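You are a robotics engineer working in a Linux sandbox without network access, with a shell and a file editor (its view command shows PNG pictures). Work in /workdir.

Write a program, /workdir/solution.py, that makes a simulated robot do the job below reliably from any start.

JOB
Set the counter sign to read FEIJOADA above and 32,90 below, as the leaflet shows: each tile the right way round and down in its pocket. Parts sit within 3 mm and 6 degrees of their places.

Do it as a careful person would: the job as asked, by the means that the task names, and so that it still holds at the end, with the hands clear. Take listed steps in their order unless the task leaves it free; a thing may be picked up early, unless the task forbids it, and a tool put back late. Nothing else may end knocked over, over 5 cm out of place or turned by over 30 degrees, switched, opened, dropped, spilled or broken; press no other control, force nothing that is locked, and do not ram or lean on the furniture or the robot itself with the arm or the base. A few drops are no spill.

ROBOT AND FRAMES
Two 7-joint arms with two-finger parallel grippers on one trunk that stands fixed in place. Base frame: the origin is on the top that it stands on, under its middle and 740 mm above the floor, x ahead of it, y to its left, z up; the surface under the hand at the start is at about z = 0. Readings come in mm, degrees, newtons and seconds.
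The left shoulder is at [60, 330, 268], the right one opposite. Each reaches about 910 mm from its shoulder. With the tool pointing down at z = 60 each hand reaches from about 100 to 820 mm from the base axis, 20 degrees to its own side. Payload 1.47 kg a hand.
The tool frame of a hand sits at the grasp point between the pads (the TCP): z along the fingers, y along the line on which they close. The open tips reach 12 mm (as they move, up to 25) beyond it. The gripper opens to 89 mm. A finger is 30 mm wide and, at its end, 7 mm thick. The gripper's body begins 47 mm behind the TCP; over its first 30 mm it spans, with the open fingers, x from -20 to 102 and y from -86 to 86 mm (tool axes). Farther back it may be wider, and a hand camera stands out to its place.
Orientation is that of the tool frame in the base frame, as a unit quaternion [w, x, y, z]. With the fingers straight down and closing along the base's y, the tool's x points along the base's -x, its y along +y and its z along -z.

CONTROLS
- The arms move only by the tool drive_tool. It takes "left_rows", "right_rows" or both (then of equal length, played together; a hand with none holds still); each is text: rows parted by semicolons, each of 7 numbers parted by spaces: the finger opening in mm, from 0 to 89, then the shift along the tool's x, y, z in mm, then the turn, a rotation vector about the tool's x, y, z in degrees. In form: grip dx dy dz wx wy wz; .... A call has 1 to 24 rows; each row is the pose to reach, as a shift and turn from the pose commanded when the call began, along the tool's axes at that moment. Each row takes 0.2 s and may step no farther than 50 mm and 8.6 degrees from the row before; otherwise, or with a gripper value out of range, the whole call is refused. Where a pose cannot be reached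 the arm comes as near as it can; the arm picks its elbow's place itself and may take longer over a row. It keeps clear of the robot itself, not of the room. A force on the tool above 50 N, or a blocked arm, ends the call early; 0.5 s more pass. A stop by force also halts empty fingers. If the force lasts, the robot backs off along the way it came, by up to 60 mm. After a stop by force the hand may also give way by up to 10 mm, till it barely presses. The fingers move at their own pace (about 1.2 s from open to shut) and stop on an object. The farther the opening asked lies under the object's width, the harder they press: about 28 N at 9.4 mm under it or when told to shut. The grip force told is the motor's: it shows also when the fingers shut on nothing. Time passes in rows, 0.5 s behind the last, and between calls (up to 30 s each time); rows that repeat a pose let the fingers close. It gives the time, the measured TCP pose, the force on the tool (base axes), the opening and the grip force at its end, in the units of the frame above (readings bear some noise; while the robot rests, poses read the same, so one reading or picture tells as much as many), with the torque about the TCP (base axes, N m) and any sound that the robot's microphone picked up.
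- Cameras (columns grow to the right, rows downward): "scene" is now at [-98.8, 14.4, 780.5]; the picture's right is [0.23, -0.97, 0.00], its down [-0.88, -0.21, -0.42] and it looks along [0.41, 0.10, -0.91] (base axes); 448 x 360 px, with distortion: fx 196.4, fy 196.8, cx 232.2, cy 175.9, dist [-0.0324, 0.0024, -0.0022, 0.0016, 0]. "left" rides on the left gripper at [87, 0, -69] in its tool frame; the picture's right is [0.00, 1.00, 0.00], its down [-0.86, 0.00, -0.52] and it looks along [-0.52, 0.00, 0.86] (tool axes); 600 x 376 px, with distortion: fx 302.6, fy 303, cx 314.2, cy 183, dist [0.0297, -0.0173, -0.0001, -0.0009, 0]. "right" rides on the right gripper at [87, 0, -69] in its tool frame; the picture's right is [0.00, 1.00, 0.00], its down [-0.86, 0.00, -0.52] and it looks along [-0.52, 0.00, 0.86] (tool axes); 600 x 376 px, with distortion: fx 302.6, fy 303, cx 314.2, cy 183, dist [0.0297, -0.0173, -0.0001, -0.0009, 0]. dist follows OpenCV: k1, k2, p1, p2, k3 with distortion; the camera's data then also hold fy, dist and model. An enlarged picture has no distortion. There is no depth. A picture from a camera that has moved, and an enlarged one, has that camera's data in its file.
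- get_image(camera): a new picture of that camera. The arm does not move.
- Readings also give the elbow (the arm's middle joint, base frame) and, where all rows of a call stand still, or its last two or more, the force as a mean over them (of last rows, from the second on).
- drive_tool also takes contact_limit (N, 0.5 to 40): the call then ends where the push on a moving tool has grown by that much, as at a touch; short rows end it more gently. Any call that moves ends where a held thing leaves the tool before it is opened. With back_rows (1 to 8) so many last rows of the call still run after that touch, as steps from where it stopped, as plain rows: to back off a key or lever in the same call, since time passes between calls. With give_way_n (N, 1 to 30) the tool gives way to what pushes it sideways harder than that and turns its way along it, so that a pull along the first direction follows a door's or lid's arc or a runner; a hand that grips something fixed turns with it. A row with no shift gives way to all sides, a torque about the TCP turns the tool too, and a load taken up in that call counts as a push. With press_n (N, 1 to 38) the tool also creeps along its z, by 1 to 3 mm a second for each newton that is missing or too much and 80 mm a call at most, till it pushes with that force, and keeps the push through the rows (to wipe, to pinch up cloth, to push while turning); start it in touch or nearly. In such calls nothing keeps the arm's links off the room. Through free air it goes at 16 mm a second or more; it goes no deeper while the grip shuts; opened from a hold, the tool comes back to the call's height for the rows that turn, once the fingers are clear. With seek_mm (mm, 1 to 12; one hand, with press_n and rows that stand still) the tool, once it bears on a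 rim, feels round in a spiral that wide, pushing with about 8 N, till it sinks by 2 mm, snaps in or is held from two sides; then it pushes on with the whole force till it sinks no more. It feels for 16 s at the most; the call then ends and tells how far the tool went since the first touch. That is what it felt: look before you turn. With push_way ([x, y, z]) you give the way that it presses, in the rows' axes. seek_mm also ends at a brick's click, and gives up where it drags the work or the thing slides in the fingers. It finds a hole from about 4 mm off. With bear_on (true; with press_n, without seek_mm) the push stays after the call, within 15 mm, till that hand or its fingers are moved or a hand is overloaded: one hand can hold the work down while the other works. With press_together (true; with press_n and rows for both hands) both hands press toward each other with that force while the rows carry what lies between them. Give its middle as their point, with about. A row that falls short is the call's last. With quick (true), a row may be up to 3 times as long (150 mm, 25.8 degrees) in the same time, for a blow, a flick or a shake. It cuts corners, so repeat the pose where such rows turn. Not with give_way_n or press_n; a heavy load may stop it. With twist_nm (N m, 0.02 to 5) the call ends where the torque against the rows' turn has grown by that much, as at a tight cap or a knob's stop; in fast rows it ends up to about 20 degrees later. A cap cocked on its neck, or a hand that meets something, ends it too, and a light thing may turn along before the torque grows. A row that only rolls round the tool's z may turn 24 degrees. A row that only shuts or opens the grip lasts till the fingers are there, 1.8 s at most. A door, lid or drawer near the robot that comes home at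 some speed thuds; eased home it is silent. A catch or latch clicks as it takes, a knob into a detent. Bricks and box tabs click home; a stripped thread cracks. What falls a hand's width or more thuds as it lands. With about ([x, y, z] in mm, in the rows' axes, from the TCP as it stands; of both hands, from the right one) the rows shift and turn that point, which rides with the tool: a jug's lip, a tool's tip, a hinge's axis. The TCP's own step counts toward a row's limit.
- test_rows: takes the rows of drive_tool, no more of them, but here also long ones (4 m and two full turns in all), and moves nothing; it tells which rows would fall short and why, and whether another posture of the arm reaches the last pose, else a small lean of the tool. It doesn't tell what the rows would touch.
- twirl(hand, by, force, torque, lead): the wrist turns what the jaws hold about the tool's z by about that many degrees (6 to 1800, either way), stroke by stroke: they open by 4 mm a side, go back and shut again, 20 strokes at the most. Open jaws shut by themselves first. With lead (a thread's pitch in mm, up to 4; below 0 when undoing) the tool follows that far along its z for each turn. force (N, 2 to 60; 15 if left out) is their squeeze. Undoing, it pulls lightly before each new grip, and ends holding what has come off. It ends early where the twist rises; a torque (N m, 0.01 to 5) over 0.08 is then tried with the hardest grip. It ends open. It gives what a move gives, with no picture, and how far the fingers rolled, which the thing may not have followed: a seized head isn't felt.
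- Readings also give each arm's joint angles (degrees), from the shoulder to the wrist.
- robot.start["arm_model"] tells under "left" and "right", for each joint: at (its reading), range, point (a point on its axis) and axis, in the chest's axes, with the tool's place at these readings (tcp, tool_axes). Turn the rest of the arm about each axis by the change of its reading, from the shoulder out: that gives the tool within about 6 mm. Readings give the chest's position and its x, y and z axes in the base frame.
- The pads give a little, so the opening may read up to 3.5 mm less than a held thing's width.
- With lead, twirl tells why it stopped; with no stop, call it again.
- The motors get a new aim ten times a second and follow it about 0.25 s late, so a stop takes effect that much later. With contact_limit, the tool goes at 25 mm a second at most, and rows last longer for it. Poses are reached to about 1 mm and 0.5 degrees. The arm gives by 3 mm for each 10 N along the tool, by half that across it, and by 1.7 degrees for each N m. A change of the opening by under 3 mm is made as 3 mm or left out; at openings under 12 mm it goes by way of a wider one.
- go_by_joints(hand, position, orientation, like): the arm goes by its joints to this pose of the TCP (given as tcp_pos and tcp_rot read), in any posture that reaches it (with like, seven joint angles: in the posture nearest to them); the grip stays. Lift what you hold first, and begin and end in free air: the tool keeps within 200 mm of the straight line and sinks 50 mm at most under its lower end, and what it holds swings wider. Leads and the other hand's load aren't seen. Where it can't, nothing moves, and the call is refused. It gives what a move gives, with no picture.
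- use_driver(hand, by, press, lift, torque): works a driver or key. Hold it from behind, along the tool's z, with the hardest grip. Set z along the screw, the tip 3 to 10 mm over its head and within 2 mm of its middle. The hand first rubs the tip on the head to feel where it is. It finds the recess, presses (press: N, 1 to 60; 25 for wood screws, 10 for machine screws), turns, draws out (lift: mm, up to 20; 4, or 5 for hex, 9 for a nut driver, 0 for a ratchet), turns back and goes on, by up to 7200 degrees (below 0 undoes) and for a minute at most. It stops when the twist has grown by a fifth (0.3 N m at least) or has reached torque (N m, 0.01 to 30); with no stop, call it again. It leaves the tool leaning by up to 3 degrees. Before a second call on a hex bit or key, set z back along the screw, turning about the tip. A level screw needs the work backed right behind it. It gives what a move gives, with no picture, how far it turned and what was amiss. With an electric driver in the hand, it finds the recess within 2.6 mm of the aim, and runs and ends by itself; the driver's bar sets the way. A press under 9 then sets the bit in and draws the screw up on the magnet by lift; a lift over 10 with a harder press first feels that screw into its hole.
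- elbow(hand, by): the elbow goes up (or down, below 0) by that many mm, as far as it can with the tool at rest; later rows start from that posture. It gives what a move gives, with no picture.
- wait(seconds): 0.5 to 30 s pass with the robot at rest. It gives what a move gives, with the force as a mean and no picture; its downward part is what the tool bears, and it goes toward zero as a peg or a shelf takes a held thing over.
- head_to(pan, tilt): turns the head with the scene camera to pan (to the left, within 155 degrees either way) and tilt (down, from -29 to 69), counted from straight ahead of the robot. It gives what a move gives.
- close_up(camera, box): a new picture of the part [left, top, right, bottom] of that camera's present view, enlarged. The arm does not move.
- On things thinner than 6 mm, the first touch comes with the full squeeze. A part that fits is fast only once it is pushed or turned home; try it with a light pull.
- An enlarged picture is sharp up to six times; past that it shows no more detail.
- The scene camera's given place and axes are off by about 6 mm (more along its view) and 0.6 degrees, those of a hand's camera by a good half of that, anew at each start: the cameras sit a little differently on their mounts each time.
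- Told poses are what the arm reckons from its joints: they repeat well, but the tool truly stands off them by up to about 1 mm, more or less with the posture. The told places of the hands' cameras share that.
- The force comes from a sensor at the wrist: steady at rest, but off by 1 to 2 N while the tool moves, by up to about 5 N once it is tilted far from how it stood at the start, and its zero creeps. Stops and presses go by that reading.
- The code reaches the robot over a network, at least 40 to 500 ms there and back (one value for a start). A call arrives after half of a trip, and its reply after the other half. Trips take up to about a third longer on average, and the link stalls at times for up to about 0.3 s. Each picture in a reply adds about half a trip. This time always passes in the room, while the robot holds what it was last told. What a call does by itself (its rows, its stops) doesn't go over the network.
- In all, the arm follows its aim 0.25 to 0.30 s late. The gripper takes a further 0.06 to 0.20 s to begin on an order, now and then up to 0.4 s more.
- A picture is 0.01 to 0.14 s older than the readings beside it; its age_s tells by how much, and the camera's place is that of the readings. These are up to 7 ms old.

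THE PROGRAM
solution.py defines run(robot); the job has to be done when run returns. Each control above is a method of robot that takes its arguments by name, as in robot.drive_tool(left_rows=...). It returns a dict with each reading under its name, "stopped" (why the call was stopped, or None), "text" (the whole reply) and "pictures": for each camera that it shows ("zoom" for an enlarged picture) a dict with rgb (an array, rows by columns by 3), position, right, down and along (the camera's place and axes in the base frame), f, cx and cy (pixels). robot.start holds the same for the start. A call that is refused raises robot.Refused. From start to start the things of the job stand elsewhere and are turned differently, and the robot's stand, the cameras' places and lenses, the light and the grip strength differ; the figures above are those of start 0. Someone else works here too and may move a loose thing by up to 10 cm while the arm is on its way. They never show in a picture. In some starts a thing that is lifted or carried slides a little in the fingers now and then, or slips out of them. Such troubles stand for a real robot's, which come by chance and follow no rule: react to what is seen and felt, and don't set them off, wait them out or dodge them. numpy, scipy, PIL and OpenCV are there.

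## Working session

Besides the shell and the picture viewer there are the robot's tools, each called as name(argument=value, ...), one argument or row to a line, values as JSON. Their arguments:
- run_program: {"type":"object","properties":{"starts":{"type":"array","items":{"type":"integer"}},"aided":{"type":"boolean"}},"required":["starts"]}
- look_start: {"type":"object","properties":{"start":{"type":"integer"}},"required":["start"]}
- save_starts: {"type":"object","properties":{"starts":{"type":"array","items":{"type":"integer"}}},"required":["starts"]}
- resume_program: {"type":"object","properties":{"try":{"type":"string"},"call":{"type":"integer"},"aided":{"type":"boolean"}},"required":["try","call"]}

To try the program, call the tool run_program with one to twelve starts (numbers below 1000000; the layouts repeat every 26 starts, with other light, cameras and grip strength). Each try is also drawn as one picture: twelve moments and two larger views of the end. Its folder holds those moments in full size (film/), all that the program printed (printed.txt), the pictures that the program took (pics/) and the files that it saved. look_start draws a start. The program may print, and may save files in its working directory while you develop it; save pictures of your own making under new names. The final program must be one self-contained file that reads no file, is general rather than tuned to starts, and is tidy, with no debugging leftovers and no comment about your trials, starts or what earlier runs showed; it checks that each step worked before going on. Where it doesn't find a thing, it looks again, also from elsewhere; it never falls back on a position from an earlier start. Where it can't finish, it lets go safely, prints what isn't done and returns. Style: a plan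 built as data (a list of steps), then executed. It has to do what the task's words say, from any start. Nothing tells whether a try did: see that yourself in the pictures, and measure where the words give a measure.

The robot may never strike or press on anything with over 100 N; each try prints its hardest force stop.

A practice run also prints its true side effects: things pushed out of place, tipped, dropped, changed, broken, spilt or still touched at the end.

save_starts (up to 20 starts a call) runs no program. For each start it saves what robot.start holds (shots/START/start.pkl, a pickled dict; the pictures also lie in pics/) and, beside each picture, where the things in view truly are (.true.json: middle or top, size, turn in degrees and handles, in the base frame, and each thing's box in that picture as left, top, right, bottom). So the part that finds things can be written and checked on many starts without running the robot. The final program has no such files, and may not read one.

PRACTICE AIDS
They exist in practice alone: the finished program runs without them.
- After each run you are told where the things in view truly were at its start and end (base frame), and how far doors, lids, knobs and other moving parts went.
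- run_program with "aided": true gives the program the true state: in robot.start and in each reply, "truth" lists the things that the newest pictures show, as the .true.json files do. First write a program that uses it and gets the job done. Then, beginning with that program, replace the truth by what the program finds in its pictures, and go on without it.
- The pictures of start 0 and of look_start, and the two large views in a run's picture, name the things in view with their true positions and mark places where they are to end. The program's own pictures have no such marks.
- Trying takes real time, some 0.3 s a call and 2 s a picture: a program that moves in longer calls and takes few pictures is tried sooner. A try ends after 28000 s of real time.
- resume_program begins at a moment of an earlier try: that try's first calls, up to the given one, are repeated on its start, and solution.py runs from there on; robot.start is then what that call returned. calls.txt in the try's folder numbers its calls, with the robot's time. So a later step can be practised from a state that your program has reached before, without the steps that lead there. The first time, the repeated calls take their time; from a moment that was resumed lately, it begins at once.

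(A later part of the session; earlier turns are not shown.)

```bash
cd /workdir; cat src/p3_body.py src/p4_plan.py
```

```text
# ------------------------------------------------------------------------------ the robot's shape

SIDES = {"left": 1, "right": -1}
CAMERA = nudge([87.0, 0, -69.0, 0, 0, 0]) @ turn(Y, -31.2) @ turn(Z, 90)


def tip_reach(opening):
    """How far the finger tips stand beyond the tool's origin."""
    return np.sqrt(55.0 ** 2 - (opening / 2 - 8.9) ** 2) - 29.7


def hand_balls(opening, load=None):
    """Balls (x, y, z, radius) that fill the hand and the tile that it holds at the pose `load`."""
    tip, pad = tip_reach(opening), opening / 2
    finger = [(x, pad + 3.5, tip - back, 3.5) for x in (-13, -6, 0, 6, 13) for back in (3, 10)]
    finger += [(x, pad + 7, tip - back, 7) for x in (-9, 0, 9) for back in (19, 30, 41)]
    finger += [(0, pad + 20, tip - 58, 14), (0, pad + 35, tip - 80, 16),
               (0, 34, -68, 24), (0, 18, -100, 40), (0, 18, -135, 40)]
    balls = np.vstack([finger, np.array(finger) * [1, -1, 1, 1],
                       [(0, 0, -68, 24), (93, 0, -86, 30), (62, 0, -108, 20), (-44, 0, -105, 24),
                        (0, 0, -175, 42), (0, 0, -215, 42), (0, 0, -255, 44)]])
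    if load is None:
        return balls
    corners = apply(load, grid([-9, 9], [-14, 14], [-9]))
    return np.vstack([balls, np.c_[corners, np.full(4, 12.0)]])


def carried(poses, balls):
    """Balls moved by each of a stack of poses."""
    return np.dstack([apply(poses, balls[:, :3]), np.tile(balls[:, 3], (len(poses), 1))])


def line_of_balls(first, last, radius, count):
    return np.c_[np.linspace(first, last, count), np.full(count, radius)]


def trunk_balls():
    """The parts of the robot that never move: the head's post and the feet of the arms."""
    parts = [line_of_balls((0, 0, 10), (0, 0, 85), 45, 4),
             line_of_balls((0, 0, 100), (58, 0, 100), 28, 4),
             line_of_balls((0, 0, 100), (-100, 0, 780), 42, 18)]
    angles = np.radians(np.arange(0, 360, 15))
    for y in (330, -330):
        parts += [line_of_balls((60, y, 10), (60, y, 270), 49, 12),
                  line_of_balls((0, y, 45), (-20, y, 45), 35, 2),
                  np.c_[60 + 53 * np.cos(angles), y + 53 * np.sin(angles),
                        np.full(24, 4.0), np.full(24, 11.0)]]
    return np.vstack(parts)


TRUNK = trunk_balls()


def shaded(eye, points, balls):
    """Whether any of the balls lies on or near the line of sight to each point."""
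    rays, middles = points - eye, balls[:, :3] - eye
    parts = np.clip(middles @ rays.T / (rays * rays).sum(1), 0, 1)
    gaps = norm(parts[..., None] * rays - middles[:, None], axis=2) - balls[:, 3:]
    return (gaps < 20 * parts).any(0)


def room_between(balls, others):
    """The least room between each set of balls and another set."""
    a, b = balls[..., :3], others[..., :3]
    squares = ((a * a).sum(-1)[..., None] + (b * b).sum(-1)[..., None, :]
               - 2 * a @ np.swapaxes(b, -1, -2))
    return (np.sqrt(np.abs(squares)) - balls[..., 3:] - others[..., None, :, 3]).min((-1, -2))


class Arm:
    """The joints and links of one arm. A posture is a row of seven angles."""

    def __init__(self, start, hand):
        model, chest = start["arm_model"][hand], np.eye(4)
        chest[:3, :3], chest[:3, 3] = np.array(start["chest axes"]).T, start["chest position"]
        self.side, self.at = SIDES[hand], np.array(model["at"])
        ends = np.array(model["range"]).T
        self.low = np.maximum(ends[0] + 2, [-155, -100, -70, 10, -105, -10, -167])
        self.high = np.minimum(ends[1] - 2, [155, 100, 70, 179, 105, 160, 167])
        self.points = apply(chest, np.array(model["point"]))
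        self.axes = np.array(model["axis"]) @ chest[:3, :3].T
        self.axes /= norm(self.axes, axis=1, keepdims=True)
        self.rest = np.eye(4)
        self.rest[:3, :3] = Rotation.from_matrix(np.array(model["tool_axes"]).T).as_matrix()
        self.rest[:3, 3] = model["tcp"]
        self.rest = chest @ self.rest
        _, shoulder, upper, elbow, wrist, _, _ = self.points
        inward, up = -self.side * self.axes[1], (upper - shoulder) / norm(upper - shoulder)
        forearm = wrist + 190 * self.axes[4] * np.sign(self.axes[4] @ (elbow - wrist))
        self.upper_arm = np.vstack([
            line_of_balls(shoulder + 65 * inward, shoulder + 55 * inward + 100 * up, 54, 3),
            line_of_balls(shoulder + 30 * inward + 140 * up, upper, 48, 5)])
        self.forearm = np.vstack([
            line_of_balls(elbow - 28 * self.axes[3], elbow + 28 * self.axes[3], 58, 2),
            line_of_balls((elbow + forearm) / 2, forearm, 52, 3),
            line_of_balls(forearm, wrist, 46, 5)[1:],
            line_of_balls(wrist - 30 * self.axes[5], wrist + 30 * self.axes[5], 46, 2)])

    def links(self, postures):
        """How each link has moved from the model's posture: seven stacks of poses."""
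        turns = self.axes[:, None] * np.radians(postures - self.at).T[..., None]
        links = np.tile(np.eye(4), turns.shape[:2] + (1, 1))
        links[..., :3, :3] = Rotation.from_rotvec(turns.reshape(-1, 3)).as_matrix().reshape(
            7, -1, 3, 3)
        links[..., :3, 3] = self.points[:, None] - np.einsum(
            "jnab,jb->jna", links[..., :3, :3], self.points)
        for joint in range(1, 7):
            links[joint] = links[joint - 1] @ links[joint]
        return links

    def tool(self, posture):
        return self.links(posture[None])[6, 0] @ self.rest

    def balls(self, postures, hand):
        """The balls of the upper arm, the forearm and the hand in each posture."""
        links = self.links(postures)
        return (carried(links[1], self.upper_arm), carried(links[3], self.forearm),
                carried(links[6] @ self.rest, hand))

    def seeds(self, pose):
        """Postures to start from, with the elbow up and leaning to either side."""
        x, y, _ = apply(pose, np.array([0, 0, -247.0])) - self.points[0]
        bearing = -self.side * np.degrees(np.arctan2(y, x))
        roll = bearing + self.side * np.degrees(np.arctan2(pose[1, 0], pose[0, 0]))
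        return np.array([[bearing + swing, pitch, -swing, 130, 0, 60, roll] for swing, pitch in (
            (0, 0), (25, -30), (-25, -30), (55, -30), (-55, -30), (45, 30), (-45, 30))])

    def solve(self, pose, seeds):
        """The postures near the seeds that put the tool at a pose, and which of them do."""
        postures = np.array(seeds, float)
        for _ in range(30):
            links = self.links(postures)
            tools = links[6] @ self.rest
            twist = Rotation.from_matrix(pose[:3, :3] @ tools[:, :3, :3].swapaxes(1, 2))
            errors = np.c_[pose[:3, 3] - tools[:, :3, 3], 200 * twist.as_rotvec()]
            if abs(errors).max() < 0.3:
                break
            axes = np.einsum("jnab,jb->nja", links[..., :3, :3], self.axes)
            points = (np.einsum("jnab,jb->nja", links[..., :3, :3], self.points)
                      + links[..., :3, 3].swapaxes(0, 1))
            rates = np.dstack([np.cross(axes, tools[:, None, :3, 3] - points), 200 * axes])
            steps = np.degrees(rates @ np.linalg.solve(
                rates.swapaxes(1, 2) @ rates + 100 * np.eye(6), errors[..., None]))[..., 0]
            postures += steps * 25 / np.maximum(abs(steps).max(1, keepdims=True), 25)
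            postures[:, :6] = np.clip(postures[:, :6], self.low[:6], self.high[:6])
        postures[:, 6] = (postures[:, 6] + 180) % 360 - 180
        return postures, (abs(errors).max(1) < 1) & (abs(postures[:, 6]) < self.high[6])

    def strain(self, postures):
        """Grows as the arm twists, and as its joints near their ends."""
        slack = np.minimum(postures - self.low, self.high - postures)
        return (abs(postures[:, 2]) + 0.5 * abs(postures[:, 4])
                + 3 * np.maximum(12 - slack, 0).sum(1))


# ------------------------------------------------------------------------------ what is in the way


@dataclass
class Block:
    """A box, perhaps cut by a sloping face, with a margin to keep from it."""
    pose: np.ndarray
    half: tuple
    margin: float
    face: np.ndarray = None

    def distance(self, points):
        beyond = abs(apply(inv(self.pose), points)) - self.half
        distance = norm(np.maximum(beyond, 0), axis=-1) + np.minimum(beyond.max(-1), 0)
        if self.face is not None:
            distance = np.maximum(distance, (points - self.face[:3, 3]) @ self.face[:3, 2])
        return distance - self.margin


class Scene:
    """What is known of the things on the table."""

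    def __init__(self):
        self.face = None            # the pose of the sign's face
        self.leaflet = None         # the pose of the leaflet's foot
        self.tiles = []             # the loose tiles
        self.seated = set()         # the pockets that are filled
        self.unseen = None          # points of the table that no picture has shown well

    def fixtures(self):
        if self.face is None:
            return [Block(shift(600, 0, 140), (250, 900, 140), 0)]
        sign = self.face @ inv(FACE)
        return [Block(sign @ shift(z=36), (SIGN_HALF[0] + 2, SIGN_HALF[1] + 2, 38), 0, self.face),
                Block(self.leaflet @ shift(z=132), (SHEET_WIDTH / 2, LEAFLET_DEPTH / 2, 134), 12,
                      self.leaflet @ SHEET)]

    def blocks(self, but=None):
        """All that a hand must keep clear of, but for one tile."""
        middle = shift(z=-TILE[2] / 2)
        return ([Block(shift(z=-100), (2000, 2000, 100), 0)] + self.fixtures()
                + [Block(tile.pose @ middle, TILE / 2, 1.5) for tile in self.tiles
                   if tile is not but]
                + [Block(self.face @ seat(k) @ middle, TILE / 2, 0.5) for k in self.seated])

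    def clearance(self, balls, but=None):
        """The least room that each set of balls has."""
        return np.min([(block.distance(balls[..., :3]) - balls[..., 3]).min(-1)
                       for block in self.blocks(but)], 0)

    def hides(self, eye, points):
        """Whether the sign or the leaflet stands between a camera and each point."""
        rays = np.linspace(points, eye, 40)
        return np.any([(block.distance(rays) + block.margin).min(0) < -3
                       for block in self.fixtures()], 0)

    def forget_view(self):
        """Count the whole table as unseen."""
        points = grid(np.arange(-60, 661, 30), self.face[1, 3] + span(660, 30), [TILE[2]])
        sign, leaflet = (block.distance(points) + block.margin for block in self.fixtures())
        points[sign < 0, 2] = 80
        self.unseen = points[(leaflet > 10) & (room_between(np.c_[points, 0 * sign][:, None],
                                                            TRUNK) > 10)]


# ------------------------------------------------------------------------------ planning

PARKED = np.array([-125.0, -10, 0, 105, 0, 85, 0])
SELF_ROOM = 4.0


@dataclass(eq=False)
class Grasp:
    """A way to hold a tile: the tool's pose in the tile's axes."""
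    pose: np.ndarray
    width: float
    opening: float
    seats: bool         # the fingers leave the tile's lower part free for the pocket
    cost: float = 0.0

    @property
    def load(self):
        return inv(self.pose)


def list_grasps():
    """All grasps, best first: upright, in the middle, and with the fingers well apart."""
    grasps = []
    for side, lean, back, gap, lift in itertools.product(
            range(4), (0, 15, -15, 30, -28, 45, 60), (0, 7, 13), (14, 8), (7.8, 3.5)):
        width, way = TILE[1 - side % 2], 1 if lean >= 0 else -1
        seats = side % 2 == 0 and lift > POCKET[2]
        if seats or lift < POCKET[2]:
            pose = (turn(Z, 90 * side) @ shift(lean / 3 - way * (16 + back), 0, lift - TILE[2])
                    @ turn(X, 180) @ turn(Y, lean) @ shift(16 * way, 0, -tip_reach(width)))
            cost = abs(lean) * (2 - way) + lean ** 2 / 60 + 4 * back + 5 * (14 - gap)
            grasps.append(Grasp(pose, width, width + gap, seats, cost))
    return sorted(grasps, key=lambda grasp: grasp.cost)


def approach(tool, up):
    """The tool's poses on its way in: hovering, close above and at the work."""
    close = shift(*(30 * up)) @ tool
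    return [close @ shift(z=-45), close, tool]


@dataclass
class Reach:
    """A hand's way in to a tile's pose, and the posture that it starts from."""
    hand: str
    grasp: Grasp
    target: np.ndarray
    posture: np.ndarray
    strain: float

    @property
    def poses(self):
        return approach(self.target @ self.grasp.pose, self.target[:3, 2])


class Planner:
    """Finds grasps, postures and ways that keep clear of everything."""

    def __init__(self, arms, scene):
        self.arms, self.scene, self.grasps = arms, scene, list_grasps()
        self.barred = []            # hands and tool poses that turned out not to work

    def other_parts(self, hand, posture=PARKED):
        """The balls of the trunk, and of the other arm in a posture."""
        other = next(arm for name, arm in self.arms.items() if name != hand)
        return np.vstack([TRUNK] + [part[0] for part in other.balls(posture[None], hand_balls(89))])

    def clearance(self, hand, postures, balls, others, but=None):
        """For each posture, the least room to the things and to the robot itself."""
        upper, fore, held = self.arms[hand].balls(postures, balls)
        far = others[norm(others[:, :2] - self.arms[hand].points[0, :2], axis=1) > 120]
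        return (self.scene.clearance(np.hstack([fore, held]), but),
                np.min([room_between(held, others), room_between(held, upper),
                        room_between(fore, others), room_between(upper, far)], 0))

    def posture_for(self, hand, poses, balls, but=None, room=1.0):
        """The best posture at the first pose from which the hand can go on through the rest,
        and its strain; or None."""
        if any(hand == name and np.less(apart(poses[-1], pose), (5, 5)).all()
               for name, pose in self.barred):
            return None
        arm, others, held = self.arms[hand], self.other_parts(hand), carried(np.array(poses), balls)
        if (self.scene.clearance(held, but).min() < room
                or room_between(held, others).min() < SELF_ROOM):
            return None
        postures, costs = arm.seeds(poses[-1]), 0
        for number, pose in enumerate(poses[::-1]):
            solved, good = arm.solve(pose, postures)
            if number:
                good &= abs(solved - postures).max(1) < 45
            things, own = self.clearance(hand, solved, balls, others, but)
            good &= (things > room) & (own > SELF_ROOM)
            if not good.any():
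                return None
            costs = (costs + arm.strain(solved) + 3 * np.maximum(30 - own, 0))[good]
            postures = solved[good]
        return postures[costs.argmin()], costs.min() / len(poses)

    def reach(self, hand, grasp, target, opening, but=None):
        """The way in to take or leave a tile at a target pose, or None."""
        balls = np.vstack([hand_balls(opening), hand_balls(grasp.width)])
        poses = approach(target @ grasp.pose, target[:3, 2])
        found = self.posture_for(hand, poses, balls, but)
        return found and Reach(hand, grasp, target, *found)

    def to_pocket(self, hand, grasp, pocket, but=None):
        """The way in to a pocket for a tile held with this grasp, or None."""
        angles = (0, 180) if TEXT[pocket] in EITHER_WAY_UP else (0,)
        reaches = (self.reach(hand, grasp, self.scene.face @ seat(pocket) @ turn(Z, angle),
                              grasp.width + 8, but) for angle in angles if grasp.seats)
        return min(filter(None, reaches), key=lambda reach: reach.strain, default=None)

    def to_tile(self, tile, pocket, busy):
        """The way in to take a tile: for its pocket at once, else for a stop on the table."""
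        best, best_cost = None, np.inf
        for stop, grasp, hand in itertools.product((False, True), self.grasps, SIDES):
            cost = grasp.cost + 10 * (hand != busy) + 200 * stop
            if grasp.seats == stop or cost >= best_cost:
                continue
            take = self.reach(hand, grasp, tile.pose, grasp.opening, tile)
            if take and cost + 0.3 * take.strain < best_cost:
                leave = (self.to_stop(hand, grasp, tile.place, pocket, tile) if stop
                         else self.to_pocket(hand, grasp, pocket, tile))
                if leave and cost + 0.3 * (take.strain + leave.strain) < best_cost:
                    best, best_cost = take, cost + 0.3 * (take.strain + leave.strain)
        return best

    def free_places(self, near, but=None):
        """Places on the table that were seen to be free, nearest first."""
        scene = self.scene
        places = grid(np.arange(130, 541, 40), scene.face[1, 3] + span(480, 40), [TILE[2]])
        room = np.min([block.distance(places) for block in scene.blocks(but)[1:]], 0)
        unseen = norm(places[:, None] - scene.unseen, axis=2).min(1, initial=np.inf)
        bases = np.min([norm(places - arm.points[0] * [1, 1, 0], axis=1)
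                        for arm in self.arms.values()], 0)
        costs = (norm(places - near, axis=1) + norm(places - scene.face[:3, 3], axis=1)
                 + 8 * np.maximum(90 - room, 0) + 4 * np.maximum(300 - bases, 0)
                 + 1000 * (unseen < 45))
        return places[[k for k in np.argsort(costs) if room[k] > 50]]

    def to_stop(self, hand, grasp, near, pocket=None, but=None):
        """The way to lay a held tile on the table where it can be taken again for its pocket."""
        takers = [] if pocket is None else list(itertools.islice(
            ((name, other) for other, name in itertools.product(self.grasps, SIDES)
             if self.to_pocket(name, other, pocket, but)), 6))
        for place, angle in itertools.product(self.free_places(near, but)[:24], range(0, 360, 45)):
            target = shift(*place) @ turn(Z, angle)
            reach = self.reach(hand, grasp, target, grasp.opening, but)
            if reach and (pocket is None or any(
                    self.reach(name, next_grasp, target, next_grasp.opening + 10, but)
                    for name, next_grasp in takers)):
                return reach
        return None

    def view(self, hand, point, heading=None):
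        """A posture in which a hand's camera looks down on a point, or None."""
        arm, others = self.arms[hand], self.other_parts(hand)
        if heading is None:
            x, y, _ = arm.points[0] - point
            heading = np.degrees(np.arctan2(y, x))
        options = grid(span(150, 30), (-10, 10, -30, 30), (290, 380))
        costs = abs(options[:, 0]) + 1.5 * abs(options[:, 1] + 5) + 0.3 * options[:, 2]
        for swing, tilt, distance in options[np.argsort(costs)]:
            eye = (shift(*point) @ turn(Z, heading + swing) @ turn(X, 180) @ turn(Y, tilt)
                   @ turn(Z, 90) @ shift(z=-distance))
            if not (self.scene.hides(eye[:3, 3], point[None])
                    | shaded(eye[:3, 3], point[None], others)):
                found = self.posture_for(hand, [eye @ inv(CAMERA)], hand_balls(89), room=25)
                if found and found[1] < 80:
                    return found[0]
        return None

    def stations(self, hand, ends):
        """Postures to pass through: near both ends, and all round the shoulder."""
        arm, stations = self.arms[hand], []
        for end, (x, y, up, back) in itertools.product(ends, (
                (0, 0, 60, 0), (0, 0, 140, 0), (0, 0, 260, 0), (0, 0, 30, 60), (0, 0, 90, 130),
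                (110, 0, 70, 0), (-110, 0, 70, 0), (0, 110, 70, 0), (0, -110, 70, 0))):
            solved, good = arm.solve(shift(x, y, up) @ arm.tool(end) @ shift(z=-back), [end])
            stations += list(solved[good])
        for bearing, (pitch, bend), end in itertools.product(
                (-125, -70, -20, 30, 65), ((-10, 105), (-35, 135)), ends):
            stations.append([bearing, pitch, 0, bend, 0, 180 - bend - pitch, end[6]])
        return stations

    def way(self, hand, first, last, balls, other, refused=()):
        """Postures that lead from the first to the last by clear, straight moves of the joints."""
        arm, others = self.arms[hand], self.other_parts(hand, other)
        stations = np.array([first, last] + self.stations(hand, [first, last]))
        things, own = self.clearance(hand, stations[:2], balls, others)

        def clear(a, b):
            if any(abs(stations[[a, b]] - move).max() < 3 for move in refused):
                return False
            count = int(abs(stations[a] - stations[b]).max() / 2) + 3
            postures = np.linspace(stations[a], stations[b], count)
            path = (arm.links(postures)[6] @ arm.rest)[:, :3, 3]
            if (norm(path - np.linspace(path[0], path[-1], count), axis=1).max() > 170
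                    or path[:, 2].min() < min(path[0, 2], path[-1, 2]) - 25):
                return False
            ends = [k for k in (a, b) if k < 2]
            rooms = self.clearance(hand, postures, balls, others)
            return (rooms[0].min() > min([25, *(things[ends] - 2)])
                    and rooms[1].min() > min([12, *(own[ends] - 6)]))

        queue, done = [(0.0, 0.0, [0])], set()
        while queue:
            _, cost, path = heapq.heappop(queue)
            here = path[-1]
            if here in done or (here and not clear(*path[-2:])):
                continue
            if here == 1:
                return stations[path[1:]]
            done.add(here)
            weights = [1, 1, 0.7, 0.7, 0.4, 0.4, 0.3]
            steps = norm((stations - stations[here]) * weights, axis=1) + 25
            rests = norm((stations - last) * weights, axis=1)
            for k in set(range(len(stations))) - done:
                heapq.heappush(queue, (cost + steps[k] + rests[k], cost + steps[k], path + [k]))
        return None
```

```bash
cd /workdir; cat src/p5_hands.py src/p6_job.py
```

```text
# ------------------------------------------------------------------------------ moving


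class Setback(Exception):
    """A step did not go as planned."""


class Body:
    """The robot's controls and its latest readings."""

    def __init__(self, robot):
        self.robot, self.reading = robot, dict(robot.start)
        self.orders = {hand: 89.0 for hand in SIDES}        # the openings last asked for
        self.aims = {hand: self.pose(hand) for hand in SIDES}       # the poses last asked for
        self.lenses = {hand: apply(inv(self.pose(hand)),
                                   np.array(robot.start["pictures"][hand]["position"]))
                       for hand in SIDES}
        self.mounts = {camera: np.zeros(6) for camera in (*SIDES, "scene")}

    def call(self, control, **arguments):
        try:
            reply = getattr(self.robot, control)(**arguments)
        except self.robot.Refused as why:
            raise Setback(f"{control} was refused: {why}") from why
        self.reading.update(reply)
        return reply

    def pose(self, hand):
        pose = shift(*self.reading[f"{hand}_tcp_pos"])
        pose[:3, :3] = Rotation.from_quat(np.roll(self.reading[f"{hand}_tcp_rot"], -1)).as_matrix()
        return pose

    def posture(self, hand):
        return np.array(self.reading[f"{hand}_joint angles"])

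    def gap(self, hand):
        return self.reading[f"{hand}_finger_gap"]

    def picture(self, camera):
        """A picture taken at rest; a hand's camera is placed by that hand's reading."""
        self.call("wait", seconds=0.5)
        data = dict(self.call("get_image", camera=camera)["pictures"][camera])
        if camera in SIDES:
            data["position"] = apply(self.pose(camera), self.lenses[camera])
        return Picture(data, camera, self.mounts[camera])

    def rows(self, hand, sixes):
        return {f"{hand}_rows": "; ".join(
            " ".join(f"{value:.2f}" for value in (self.orders[hand], *six)) for six in sixes)}

    def rows_through(self, hand, poses, stride):
        sixes = [np.zeros(6)]
        for pose in poses:
            six = as_six(inv(self.aims[hand]) @ pose)
            step = six - sixes[-1]
            count = int(max(norm(step[:3]) / stride, norm(step[3:]) / 6)) + 1
            sixes += list(np.linspace(sixes[-1], six, count + 1)[1:])
        return self.rows(hand, sixes[1:])

    def can_drive(self, hand, poses):
        reply = self.call("test_rows", **self.rows_through(hand, poses, 20))
        return "short by" not in reply["text"]

    def moved(self, hand, aim, reply):
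        """Note where a hand was sent; tells why its move was stopped, or None."""
        arrived = not reply["stopped"] and np.less(apart(aim, self.pose(hand)), (2, 1.5)).all()
        self.aims[hand] = aim if arrived else self.pose(hand)
        return reply["stopped"]

    def drive(self, hand, poses, stride=20, **options):
        """Go straight through the poses."""
        rows = self.rows_through(hand, poses, stride)
        return self.moved(hand, poses[-1], self.call("drive_tool", **rows, **options))

    def swing(self, hand, posture, pose):
        """Go by the joints to a posture."""
        turned = np.roll(Rotation.from_matrix(pose[:3, :3]).as_quat(), 1)
        return self.moved(hand, pose, self.call(
            "go_by_joints", hand=hand, position=pose[:3, 3].tolist(), orientation=turned.tolist(),
            like=posture.tolist()))

    def feel(self, hand, way):
        """Press lightly along a direction, and feel round for a hole."""
        push_way = (way @ self.aims[hand][:3, :3]).round(4).tolist()
        reply = self.call("drive_tool", **self.rows(hand, np.zeros((4, 6))), press_n=8, seek_mm=3,
                          push_way=push_way)
        self.aims[hand] = self.pose(hand)
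        return reply["stopped"]

    def grip(self, hand, opening):
        if opening != self.orders[hand]:
            self.orders[hand] = opening
            self.call("drive_tool", **self.rows(hand, np.zeros((1, 6))))


# ------------------------------------------------------------------------------ the job


def note(*words):
    print(*words)


class Job:
    """The steps of the job. Each one checks its own result."""

    def __init__(self, robot):
        self.body, self.scene, self.reader = Body(robot), Scene(), Reader()
        self.arms = {hand: Arm(robot.start, hand) for hand in SIDES}
        self.planner = Planner(self.arms, self.scene)
        self.busy = "left"          # the hand in use; the other one is parked
        self.held = None            # the tile in that hand, and its grasp
        self.hint = None            # where a tile was last lost

    # Getting about.

    def balls(self, hand):
        load = self.held[1].load if self.held and hand == self.busy else None
        return hand_balls(self.body.gap(hand), load)

    def check_hold(self):
        if self.held and self.body.gap(self.busy) < self.held[1].width - 4:
            glyph, self.held = self.held[0].glyph, None
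            self.lose(self.body.pose(self.busy)[:3, 3])
            raise Setback(f"the {glyph} slipped out of the fingers")

    def lose(self, place):
        self.hint = place
        self.scene.forget_view()

    def move(self, hand, goal):
        """Take an arm to a posture by a clear way."""
        arm, other = self.arms[hand], next(name for name in SIDES if name != hand)
        refused = []
        for _ in range(6):
            if abs(self.body.posture(hand) - goal).max() < 1.5:
                return
            way = self.planner.way(hand, self.body.posture(hand), goal, self.balls(hand),
                                   self.body.posture(other), refused)
            if way is None:
                break
            for posture in way:
                before = self.body.posture(hand)
                try:
                    stopped = self.body.swing(hand, posture, arm.tool(posture))
                except Setback as why:
                    stopped = why
                self.check_hold()
                if stopped:
                    note("   move:", stopped, before, posture.round())
                    refused.append(np.array([before, posture]))
                    break
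            else:
                return
        raise Setback(f"the {hand} arm found no clear way")

    def travel(self, hand, posture):
        """Take an arm to a posture, with the other arm parked."""
        if hand != self.busy:
            self.move(self.busy, PARKED)
            self.busy = hand
        self.move(hand, posture)

    def hover(self, reach):
        """Go to where a reach begins, and make sure that the arm can follow it."""
        try:
            self.travel(reach.hand, reach.posture)
            if not self.body.can_drive(reach.hand, reach.poses[1:]):
                raise Setback("the arm can't go in this way: " + self.body.reading["text"])
        except Setback:
            self.planner.barred.append((reach.hand, reach.poses[-1]))
            raise

    def back_out(self, up):
        self.body.drive(self.busy, approach(self.body.aims[self.busy], up)[1::-1])

    # Looking.

    def take_in(self, picture):
        """Note the loose tiles that a picture shows, and which part of the table it shows."""
        scene, eye, hand = self.scene, picture.pose[:3, 3], picture.camera
        seats = np.array([(scene.face @ seat(k))[:3, 3] for k in scene.seated]).reshape(-1, 3)

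        def on_the_table(spot):
            return picture.sharpness(spot) > 0.45 and not scene.hides(eye, spot[None])[0]

        def on_the_sign(spot):
            return picture.sharpness(spot) > 0.45 and (norm(seats - spot, axis=1) > 15).all()

        found = self.reader.tiles(picture, shift(*eye[:2], TILE[2]), (420, 420), on_the_table)
        found += self.reader.tiles(picture, scene.face @ shift(z=15), np.add(SIGN_HALF, 20),
                                   on_the_sign, (9, 9, 4, 8, 8, 30))
        for tile in found:
            near = [old for old in scene.tiles if norm(old.place - tile.place) < 22]
            if all(tile.sharpness > min(0.8 * old.sharpness, 1.0) for old in near):
                scene.tiles = [old for old in scene.tiles if old not in near and (
                    old.glyph != tile.glyph or TEXT.count(tile.glyph) > 1)] + [tile]
        fingers = carried(self.body.pose(hand)[None], self.balls(hand))[0]
        shading = np.vstack([self.planner.other_parts(hand),
                             fingers[norm(fingers[:, :3] - eye, axis=1) > 70]])
        points = scene.unseen
        scene.unseen = points[~picture.shows(points, 25) | scene.hides(eye, points)
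                              | shaded(eye, points, shading)
                              | (norm(points - eye, axis=1) > min(480, 1.7 * eye[2]))]
        return found

    def look_down(self, point, heading=None, hands=None):
        """A picture of a point from above, by the first hand that can take one, or None."""
        for hand in hands or sorted(SIDES, key=lambda name: name != self.busy):
            posture = self.planner.view(hand, point, heading)
            if posture is not None:
                try:
                    self.travel(hand, posture)
                except Setback as why:
                    print(why)
                    continue
                return self.body.picture(hand)
        return None

    def find(self, glyph):
        """A loose tile with this character; the table is searched till one shows."""
        scene = self.scene
        for _ in range(30):
            tiles = [tile for tile in scene.tiles if tile.glyph == glyph]
            if tiles or len(scene.unseen) == 0:
                break
            near = scene.face[:3, 3] if self.hint is None else self.hint
            points = scene.unseen
            weights = np.exp(-norm(points - near, axis=1) / (300 if self.hint is None else 60))
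            point = points[np.argmax((norm(points[:, None] - points, axis=2) < 130) @ weights)]
            picture = self.look_down(point)
            note("   search", glyph, point, len(points))
            if picture:
                self.take_in(picture)
            scene.unseen = scene.unseen[norm(scene.unseen - point, axis=1) > 45]
        self.hint = None
        if not tiles:
            scene.forget_view()
            raise LookupError(f"no tile {glyph} is to be seen")
        return tiles[0]

    def measure_sign(self, picture):
        """Bring the sign's pose up to date from a close picture; tells whether it was there."""
        scene = self.scene
        face, marks = fit_sign(picture, scene.face, set(range(len(POCKETS))) - scene.seated,
                               (1.5, 1.5, 0.4, 0.05, 0.05, 0.4))
        note("   sign", as_six(inv(scene.face) @ face).round(2), len(marks))
        if len(marks) >= 8:
            scene.face = on_table(place_of(face @ inv(FACE))) @ FACE
        return face if len(marks) >= 8 else None

    def measure_grasp(self, picture):
        """Find how the tile truly lies in the fingers; tells whether it shows there."""
        tile, grasp = self.held
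        tool = self.body.pose(self.busy)
        pads, pose = tool @ shift(z=20), tool @ grasp.load
        slides = nudge(grid(span(10, 2), [0], span(10, 2), [0], span(30, 6), [0]))
        poses = pads @ slides @ inv(pads) @ pose
        scores = self.reader.scores(picture, tile.glyph, poses)[:, 0]
        fits = [self.reader.fit(picture, tile.glyph, guess, (2, 0.5, 1.5, 0.2, spread, 0.2))
                for guess, spread in ((pose, 0.7), (poses[scores.argmax()], 6))]
        scores = [self.reader.score(picture, tile.glyph, fit) for fit in fits]
        fit = fits[int(scores[1] > scores[0] + 0.02)]
        note("   held", tile.glyph, as_six(inv(pose) @ fit).round(2), np.round(scores, 2),
             as_six(inv(pose) @ fits[1]).round(2), round(grasp.pose[0, 0], 2))
        if max(scores) > 0.75:
            self.held = tile, Grasp(inv(fit) @ tool, grasp.width, grasp.opening, grasp.seats)
        return max(scores) > 0.75

    def is_seated(self, picture, face, pocket):
        glyph, place = TEXT[pocket], face @ seat(pocket)
        pose = self.reader.fit(picture, glyph, place, (3, 3, 2, 3, 3, 6))
        six, score = as_six(inv(place) @ pose), self.reader.score(picture, glyph, pose)
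        note("   seated", glyph, six.round(1), round(score, 2))
        return score > 0.75 and norm(six[:2]) < 3 and six[2] < 2.5 and norm(six[3:]) < 5

    # Handling a tile.

    def take(self, pocket):
        """Look at the tile from close by, and grip it."""
        body, scene, glyph = self.body, self.scene, TEXT[pocket]
        for _ in range(5):
            tile = self.find(glyph)
            reach = self.planner.to_tile(tile, pocket, self.busy)
            if reach is None:
                raise LookupError(f"the {glyph} is out of reach")
            hand, grasp = reach.hand, reach.grasp
            note("  take", glyph, hand, tile.place.round(), "cost", grasp.cost, grasp.width,
                 reach.posture.round())
            self.hover(reach)
            body.grip(hand, grasp.opening)
            found = self.take_in(body.picture(hand))
            if tile in scene.tiles:
                scene.tiles.remove(tile)
                self.lose(tile.place)
            angles = (0, 180) if glyph in EITHER_WAY_UP else (0,)
            for seen, angle in itertools.product(found, angles):
                pose = seen.pose @ turn(Z, angle)
                if seen.glyph == glyph and np.less(apart(pose, tile.pose), (20, 12)).all():
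                    seen.pose = pose
                    reach = self.planner.reach(hand, grasp, pose, grasp.opening, seen)
                    if reach:
                        return self.grip_tile(seen, reach)
        raise Setback(f"the {glyph} was not where it had been seen")

    def go_in(self, reach):
        """Go down a reach as far as it is free; tells how far the tool stays off its end."""
        _, close, end = reach.poses
        stopped = (self.body.drive(reach.hand, [close], contact_limit=8)
                   or self.body.drive(reach.hand, [end], contact_limit=8))
        note("   in", stopped, as_six(inv(end) @ self.body.pose(reach.hand)).round(1))
        self.check_hold()
        return apart(end, self.body.pose(reach.hand))[0]

    def grip_tile(self, tile, reach):
        body, hand, grasp = self.body, reach.hand, reach.grasp
        gripped = self.go_in(reach) < 3
        if gripped:
            body.grip(hand, grasp.width - 12)
            gripped = abs(body.gap(hand) - grasp.width) < 3.5
        if gripped:
            self.scene.tiles.remove(tile)
            self.held = tile, grasp
        else:
            body.grip(hand, grasp.opening)
        self.back_out(tile.pose[:3, 2])
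        self.check_hold()
        if not gripped:
            raise Setback(f"the fingers did not get hold of the {tile.glyph}")

    def let_go(self, opening, up):
        self.held = None
        self.body.grip(self.busy, opening)
        self.back_out(up)

    def lay_down(self, pocket=None):
        """Put the held tile on a free part of the table."""
        hand, (tile, grasp) = self.busy, self.held
        near = self.body.pose(hand)[:3, 3]
        reach = (self.planner.to_stop(hand, grasp, near, pocket)
                 or self.planner.to_stop(hand, grasp, near))
        if reach is None:
            raise Setback("there is no free place on the table")
        note("  lay", reach.target[:3, 3].round(), reach.posture.round())
        self.hover(reach)
        self.measure_grasp(self.body.picture(hand))
        reach.grasp = self.held[1]
        if self.go_in(reach) > 6:
            self.planner.barred.append((hand, reach.poses[-1]))
            self.back_out(Z)
            raise Setback("something lies where the tile was to go")
        self.scene.tiles.append(Tile(tile.glyph, reach.target))
        self.let_go(grasp.opening, Z)

    def insert(self, pocket, reach):
        """Measure tile and pocket in one picture, feel the tile in, let go and look."""
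        body, hand = self.body, self.busy
        note("  insert", reach.posture.round())
        self.hover(reach)
        picture, within = body.picture(hand), inv(self.scene.face) @ reach.target
        if not self.measure_grasp(picture):
            self.held[1].seats = False
            raise Setback("the tile does not lie well in the fingers")
        grasp, face = self.held[1], self.measure_sign(picture)
        if face is None:
            self.locate_sign()
            raise Setback("the sign was not where it had been seen")
        up, tool = face[:3, 2], face @ within @ grasp.pose

        def height():
            self.check_hold()
            return (body.pose(hand)[:3, 3] - tool[:3, 3]) @ up

        stopped = body.drive(hand, [shift(*(30 * up)) @ tool], contact_limit=6) or body.drive(
            hand, [shift(*(-0.5 * up)) @ tool], stride=4, contact_limit=5)
        note("   down", stopped and stopped[:20], ((body.pose(hand)[:3, 3] - tool[:3, 3]) @ face[:3, :3]).round(1), body.reading[hand + "_wrist_force"])
        if 2.5 < height() < POCKET[2] + 3:
            stopped = body.feel(hand, -up)
            note("   seek", stopped, ((body.pose(hand)[:3, 3] - tool[:3, 3]) @ face[:3, :3]).round(1), body.reading["clock"])
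        if height() > 2.5:
            self.back_out(up)
            raise Setback("the tile did not go down into its pocket")
        self.let_go(grasp.width + 8, up)
        picture = body.picture(hand)
        self.scene.seated.add(pocket)
        after = self.measure_sign(picture)
        if not self.is_seated(picture, face if after is None else after, pocket):
            self.scene.seated.remove(pocket)
            self.lose(tool[:3, 3])
            self.take_in(picture)
            raise Setback("the tile does not sit in its pocket")

    def locate_sign(self):
        pass

    # The steps.

    def clear_view(self):
        """Lift both hands above everything, and swing them out of the head camera's way."""
        for hand in SIDES:
            pose = self.body.pose(hand)
            x, _, z = pose[:3, 3]
            self.body.drive(hand, [shift(min(400 - x, 0), 0, max(380 - z, 0)) @ pose], stride=40)
        for hand in SIDES:
            self.move(hand, PARKED)
        return True

    def survey(self):
        """Find the sign and the leaflet with the head camera."""
        for pan in (0, 25, -25):
            self.body.call("head_to", pan=pan, tilt=65)
            picture = self.body.picture("scene")
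            sign, score = find_sign(picture)
            if score > 0.6:
                leaflet, _ = find_leaflet(picture, sign)
                self.scene.face, self.scene.leaflet = on_table(sign) @ FACE, on_table(leaflet)
                self.scene.forget_view()
                return True
        return False

    def calibrate(self, hand):
        """Look at the sign from three sides to learn how a hand's camera truly sits."""
        scene, views = self.scene, []
        for heading in (90, 180, 270):
            picture = self.look_down(scene.face[:3, 3], heading, [hand])
            if picture:
                sign, _ = find_sign(picture, place_of(scene.face @ inv(FACE)))
                _, marks = fit_sign(picture, on_table(sign) @ FACE, range(len(POCKETS)),
                                    (6, 6, 6, 1, 1, 1))
                if len(marks) > 40:
                    views.append((picture, marks))
        if len(views) < 2:
            return False
        sign, mount = fit_mount(views, sign)
        note("calibrated", hand, sign.round(2), mount.round(2), [len(m) for _, m in views])
        moved = on_table(sign) @ FACE
        scene.leaflet = shift(*(moved[:3, 3] - scene.face[:3, 3])) @ scene.leaflet
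        scene.face, self.body.mounts[hand] = moved, mount
        for picture, _ in views:
            self.take_in(Picture(picture.data, hand, mount))
        return True

    def set_tile(self, pocket):
        """Bring the right tile into a pocket, trying anew after each setback."""
        for _ in range(6):
            if pocket in self.scene.seated:
                return True
            try:
                if not self.held:
                    self.take(pocket)
                reach = self.planner.to_pocket(self.busy, self.held[1], pocket)
                if reach:
                    self.insert(pocket, reach)
                else:
                    self.lay_down(pocket)
            except Setback as why:
                print(f"{TEXT[pocket]}: {why}")
            except LookupError as why:
                print(why)
                break
        return pocket in self.scene.seated

    def withdraw(self):
        self.move(self.busy, PARKED)
        return True


def run(robot):
    job = Job(robot)
    plan = [(job.clear_view,), (job.survey,), (job.calibrate, "right"), (job.calibrate, "left")]
    plan += [(job.set_tile, pocket) for pocket in range(len(TEXT))]
    plan += [(job.withdraw,)]
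    for step, *arguments in plan:
        if not step(*arguments):
            print("not done:", step.__name__, arguments)
```

```bash
cd /workdir; cat runs/014_start16/printed.txt | head -170; ls runs/014_start16 runs/014_start16/pics | head -100
```

```text
calibrated right [305.95  49.84 -89.81] [4.11 3.38 0.6  0.08 0.26 0.01] [234, 239, 233]
calibrated left [305.96  49.98 -89.97] [-0.15  4.49  1.8  -0.27 -0.21 -0.03] [233, 240, 233]
  take F left [ 409. -266.   18.] cost 0.0 42.0 [60. 53. -0. 57. -0. 70. 52.]
   in None [ 0.3 -0.1  0.3  0.   0.1 -0.1]
  insert [ 34. -46.   1. 171. -12.  43. -47.]
   held F [ 0.06  0.06  0.69 -0.02  0.25  0.01] [0.93 0.93] [-0.14  0.08  0.47 -0.01  0.55  0.02] 1.0
   sign [ 0.06  0.44 -0.15 -0.   -0.02  0.07] 50
   down stopped in row 8 (le [-0.2  0.  -0.3] [-0.2, -0.3, 0.8]
   sign [ 0.13  0.12 -0.16 -0.   -0.01  0.  ] 30
   seated F [-1.1  0.1 -1.6 -0.2  0.2  0.4] 0.99
  take E left [ 295. -189.   18.] cost 0.0 42.0 [ 66.  26.  -0. 102.  -0.  51. 123.]
   in None [ 0.6  0.3 -0.1 -0.1  0.2  0.1]
  insert [ 41. -37.   2. 166. -14.  41. -38.]
   held E [-0.37 -0.08  0.24 -0.01  0.29  0.09] [0.92 0.92] [-0.46 -0.08  0.14 -0.01  0.46  0.09] 1.0
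   sign [-0.03 -0.23 -0.14 -0.   -0.01 -0.01] 70
   down stopped in row 8 (le [ 0.2  0.4 -0.1] [-0.6, 0.2, 0.8]
   sign [-0.3  -0.25  0.05  0.   -0.    0.02] 50
   seated E [-0.5  0.5 -1.5 -0.4  0.4  0.2] 0.99
   search I [240. 442.  18.] 685
  take I left [419. 368.  18.] cost 0.0 42.0 [ -6.  -9.  -0. 149.  -0.  40. -81.]
   in None [ 0.3 -0.2  0.5 -0.2 -0.  -0.3]
  insert [ 46. -30.   2. 161. -16.  39. -31.]
   held I [-0.47  0.18 -0.23  0.05  0.39  0.05] [0.93 0.88] [-3.39  0.13 -3.26  0.05  5.28  0.05] 1.0
   sign [ 0.39  0.09 -0.1  -0.   -0.01 -0.08] 90
   down None [-0.2  0.3  0.1] [-0.1, 0.1, 1.2]
   sign [-0.05 -0.26  0.12  0.   -0.    0.04] 70
   seated I [-0.6  0.2 -2.1 -0.2 -0.6 -0. ] 1.0
  take J left [320. 308.  18.] cost 0.0 42.0 [  5. -32.  -0. 167.  -0.  44. 102.]
   in None [-0.   0.6 -0.3  0.1 -0.1  0. ]
  insert [ 50. -22.   2. 155. -18.  39. -25.]
   held J [-0.56  0.07 -0.44 -0.02 -0.06 -0.03] [0.95 0.95] [-0.72  0.07 -0.6  -0.02  0.08 -0.02] 1.0
   sign [-0.02  0.31 -0.17 -0.01 -0.02 -0.02] 102
   down None [-0.   0.5 -0.1] [-0.3, 0.1, 0.1]
   sign [-0.14 -0.31 -0.3   0.01 -0.02  0.05] 82
   seated J [-0.6  0.5 -2.1 -0.1 -0.4 -0. ] 0.99
   search O [  30. -188.   18.] 554
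   search O [ 570. -308.   18.] 500
   search O [  0. 172.  18.] 415
   search O [510. 592.  18.] 384
   search O [ 270. -488.   18.] 312
   search O [  0. 412.  18.] 220
   search O [ 30. 592.  18.] 198
the left arm found no clear way
   search O [   0. -398.   18.] 160
   search O [660. 382.  18.] 132
   search O [60. -8. 18.] 109
   search O [ 540. -248.   18.] 107
  take O right [ 440. -100.   18.] cost 18.75 42.0 [  23.   12.    1.  123.   15.   55. -133.]
   in None [-0.2  0.   0.2  0.2  0.1 -0.1]
O: the fingers did not get hold of the O
  take O right [ 440. -100.   18.] cost 18.75 42.0 [  23.   12.    1.  123.   15.   55. -132.]
  take O right [439. -30.  18.] cost 18.75 42.0 [  30.   17.    2.  116.   16.   55. -126.]
   in None [-0.  -0.2  0.1 -0.1  0.2  0.1]
  insert [ 54. -14.   1. 153.  -9.  20. -29.]
   held O [-0.08 -0.07 -0.28  0.02  0.19  0.02] [0.95 0.95] [-0.4  -0.04 -0.91  0.02  1.18  0.02] 0.97
   sign [-0.01 -0.5   0.16 -0.01 -0.02  0.07] 108
   down stopped in row 8 (ri [-0.   0.5  3.3] [-0.3, 0.8, 0.4]
   seek None [ 1.3  0.1 -0.8] 315.5
   sign [ 1.12  0.74 -0.   -0.   -0.01  0.01] 118
   seated O [ 0.4 -0.4 -1.6  0.1  0.5  0.4] 0.99
  take A right [260. 352.  18.] cost 0.0 42.0 [74. 62.  0. 42. -0. 76. 73.]
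   in None [ 0.1  0.5  0.6 -0.3  0.1  0.2]
  insert [ 57. -12.   1. 146. -20.  40. -18.]
   held A [-0.33  0.1   0.45 -0.09 -0.54  0.14] [0.93 0.93] [ 0.13  0.04 -0.03 -0.09 -1.16  0.14] -1.0
   sign [-0.46 -0.04 -0.07 -0.01 -0.    0.02] 84
   down stopped in row 8 (ri [0.1 0.7 0.3] [-0.1, 1.3, 0.8]
   sign [ 0.46 -0.32  0.1  -0.   -0.   -0.06] 92
   seated A [-0.2  0.3 -0.5 -0.2 -1.1 -0.1] 0.98
  take D right [ 458. -333.   18.] cost 0.0 42.0 [ -0.  -2.   0. 142.   0.  41. -65.]
   in None [-0.1 -0.1 -0.2 -0.1 -0.1  0.1]
  insert [ 52. -19.   2. 152. -19.  39. -22.]
   held D [-0.13  0.02  0.51 -0.05 -0.22  0.03] [0.94 0.94] [ 0.    0.02  0.37 -0.05 -0.38  0.03] -1.0
   sign [ 0.13 -0.3   0.26 -0.01 -0.    0.01] 66
   down None [-0.3  0.6 -0.2] [0.1, 1.3, 0.2]
   sign [-0.21  0.38  0.25 -0.01 -0.01 -0.  ] 54
   seated D [ 0.2 -0.  -1.3 -0.8  0.8 -0.6] 0.99
  take A right [ 279. -425.   18.] cost 0.0 42.0 [-23. -38.   0. 171.   0.  47.  19.]
   in None [-0.1 -0.4 -0.  -0.1 -0.2 -0.2]
  insert [ 48. -26.   2. 159. -17.  39. -28.]
   held A [-0.4  -0.06  0.56 -0.06 -0.44  0.1 ] [0.92 0.93] [ 0.02 -0.11  0.12 -0.06 -0.97  0.11] -1.0
   sign [ 0.06 -0.11  0.2  -0.01 -0.01  0.06] 50
   down stopped in row 8 (ri [ 0.4  0.2 -0.1] [-0.2, 1.5, 2.0]
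   sign [-0.37  0.41 -0.02 -0.   -0.   -0.02] 30
   seated A [ 0.5  0.1 -0.6  0.3 -1.   0.4] 0.98
  take 3 right [156. 222.  18.] cost 0.0 42.0 [ 80.  25.   0. 105.  -0.  50. 141.]
   in None [ 0.6  0.2 -0.   0.1  0.1  0. ]
  insert [ 74.   2.  -2. 133. -21.  42.  -2.]
   held 3 [ 1.21  0.01 -0.22  0.   -0.22 -0.  ] [0.96 0.96] [ 1.49 -0.   -0.53 -0.   -0.73 -0.  ] -1.0
   sign [-0.14  0.22 -0.08  0.   -0.01 -0.04] 48
   down None [ 0.8 -0.1 -0.5] [-0.2, 1.2, 0.0]
   sign [ 0.03  0.03  0.35 -0.01 -0.02  0.01] 54
   seated 3 [ 0.7 -0.5 -2.  -0.1  0.4 -0.1] 0.99
  take 2 left [ 256. -315.   18.] cost 0.0 42.0 [ 73.  48.  -0.  66.  -0.  66. 152.]
   in None [-0.4  0.1 -0.2 -0.  -0.2 -0.1]
  insert [ 62. -23.   3. 159. -20.  40. -10.]
   held 2 [-0.85 -0.04 -0.68  0.03 -0.1   0.01] [0.97 0.97] [-0.99 -0.05 -0.83  0.03 -0.03  0.01] 1.0
   sign [ 0.36  0.46 -0.24  0.   -0.01 -0.09] 40
   down stopped in row 8 (le [-1.1 -0.2  3.2] [0.2, 2.5, 0.4]
   seek stopped in row 4 (left hand): it sank and bears again, or is held from two sides; the commanded pose is now the measured one [-2.6  0.6 -0.7] 465.8
   sign [ 0. -0.  0. -0.  0. -0.] 18
   seated 2 [-2.2  0.4 -3.1  1.2 -1.6 -0.5] 1.0
  take 9 left [ 163. -224.   18.] cost 18.75 42.0 [ 74.  17.   4. 121.  13.  30. -40.]
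   in None [ 0.2  0.2  0.1 -0.1  0.2  0.1]
  insert [ 57. -23.   7. 164. -11.  19. -18.]
   held 9 [-0.39  0.08 -0.31 -0.    0.23 -0.01] [0.96 0.96] [-0.9   0.08 -1.28 -0.    2.14 -0.  ] 0.97
   sign [-0.28 -0.14 -0.22  0.    0.    0.03] 40
   down stopped in row 8 (le [-0.1  0.   2.8] [0.3, 1.8, -0.3]
   seek stopped in row 4 (left hand): the force on the tool passed its limit at 80 N (the readings are from after the stop); the commanded pose is now the measured one [-1.2 -0.2 -1.9] 495.4
   sign [ 0.18 -0.15  0.15 -0.   -0.   -0.04] 20
   seated 9 [-0.6 -0.4 -3.2 -0.9  0.1  0.1] 0.97
  take 0 left [391. 500.  18.] cost 0.0 42.0 [ -27.   -7.   -0.  147.   -0.   40. -120.]
   in None [ 0.  -0.   0.1 -0.1  0.1  0.2]
  insert [ 71.  -5.  -0. 141. -22.  41.  -3.]
   held 0 [ 0.93 -0.15  0.06  0.01 -0.08 -0.01] [0.97 0.97] [ 0.68 -0.14  0.32  0.01  0.16 -0.01] -1.0
   sign [-0.54  0.31 -0.2   0.    0.   -0.02] 20
   down stopped in row 8 (le [0.1 0.7 4.3] [-0.4, 0.5, 1.1]
   seek stopped in row 4 (left hand): it sank and bears again, or is held from two sides; the commanded pose is now the measured one [ 0.5 -0.5 -0.2] 533.2
   sign [ 0. -0.  0.  0.  0.  0.] 0
   seated 0 [-0.9 -0.6 -2.6  0.6  0.7 -0.5] 1.0
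runs/014_start16:
calls.txt
film
film.png
pics
printed.txt
solution.py

runs/014_start16/pics:
000_left.json
000_left.png
000_right.json
000_right.png
000_scene.json
000_scene.png
011_scene.json
011_scene.png
017_right.json
017_right.png
021_right.json
021_right.png
025_right.json
025_right.png
033_left.json
033_left.png
037_left.json
037_left.png
040_left.json
040_left.png
046_left.json
046_left.png
056_left.json
056_left.png
063_left.json
063_left.png
069_left.json
069_left.png
079_left.json
079_left.png
086_left.json
086_left.png
090_left.json
090_left.png
096_left.json
096_left.png
106_left.json
106_left.png
113_left.json
113_left.png
119_left.json
119_left.png
129_left.json
129_left.png
136_left.json
136_left.png
140_left.json
140_left.png
143_left.json
143_left.png
148_left.json
148_left.png
152_left.json
152_left.png
157_left.json
157_left.png
162_left.json
162_left.png
166_left.json
166_left.png
171_right.json
171_right.png
177_right.json
177_right.png
182_right.json
182_right.png
189_right.json
189_right.png
198_right.json
198_right.png
203_right.json
203_right.png
212_right.json
212_right.png
221_right.json
221_right.png
226_right.json
226_right.png
235_right.json
235_right.png
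241_right.json
241_right.png
246_right.json
246_right.png
256_right.json
256_right.png
263_right.json
263_right.png
268_right.json
268_right.png
276_right.json
```

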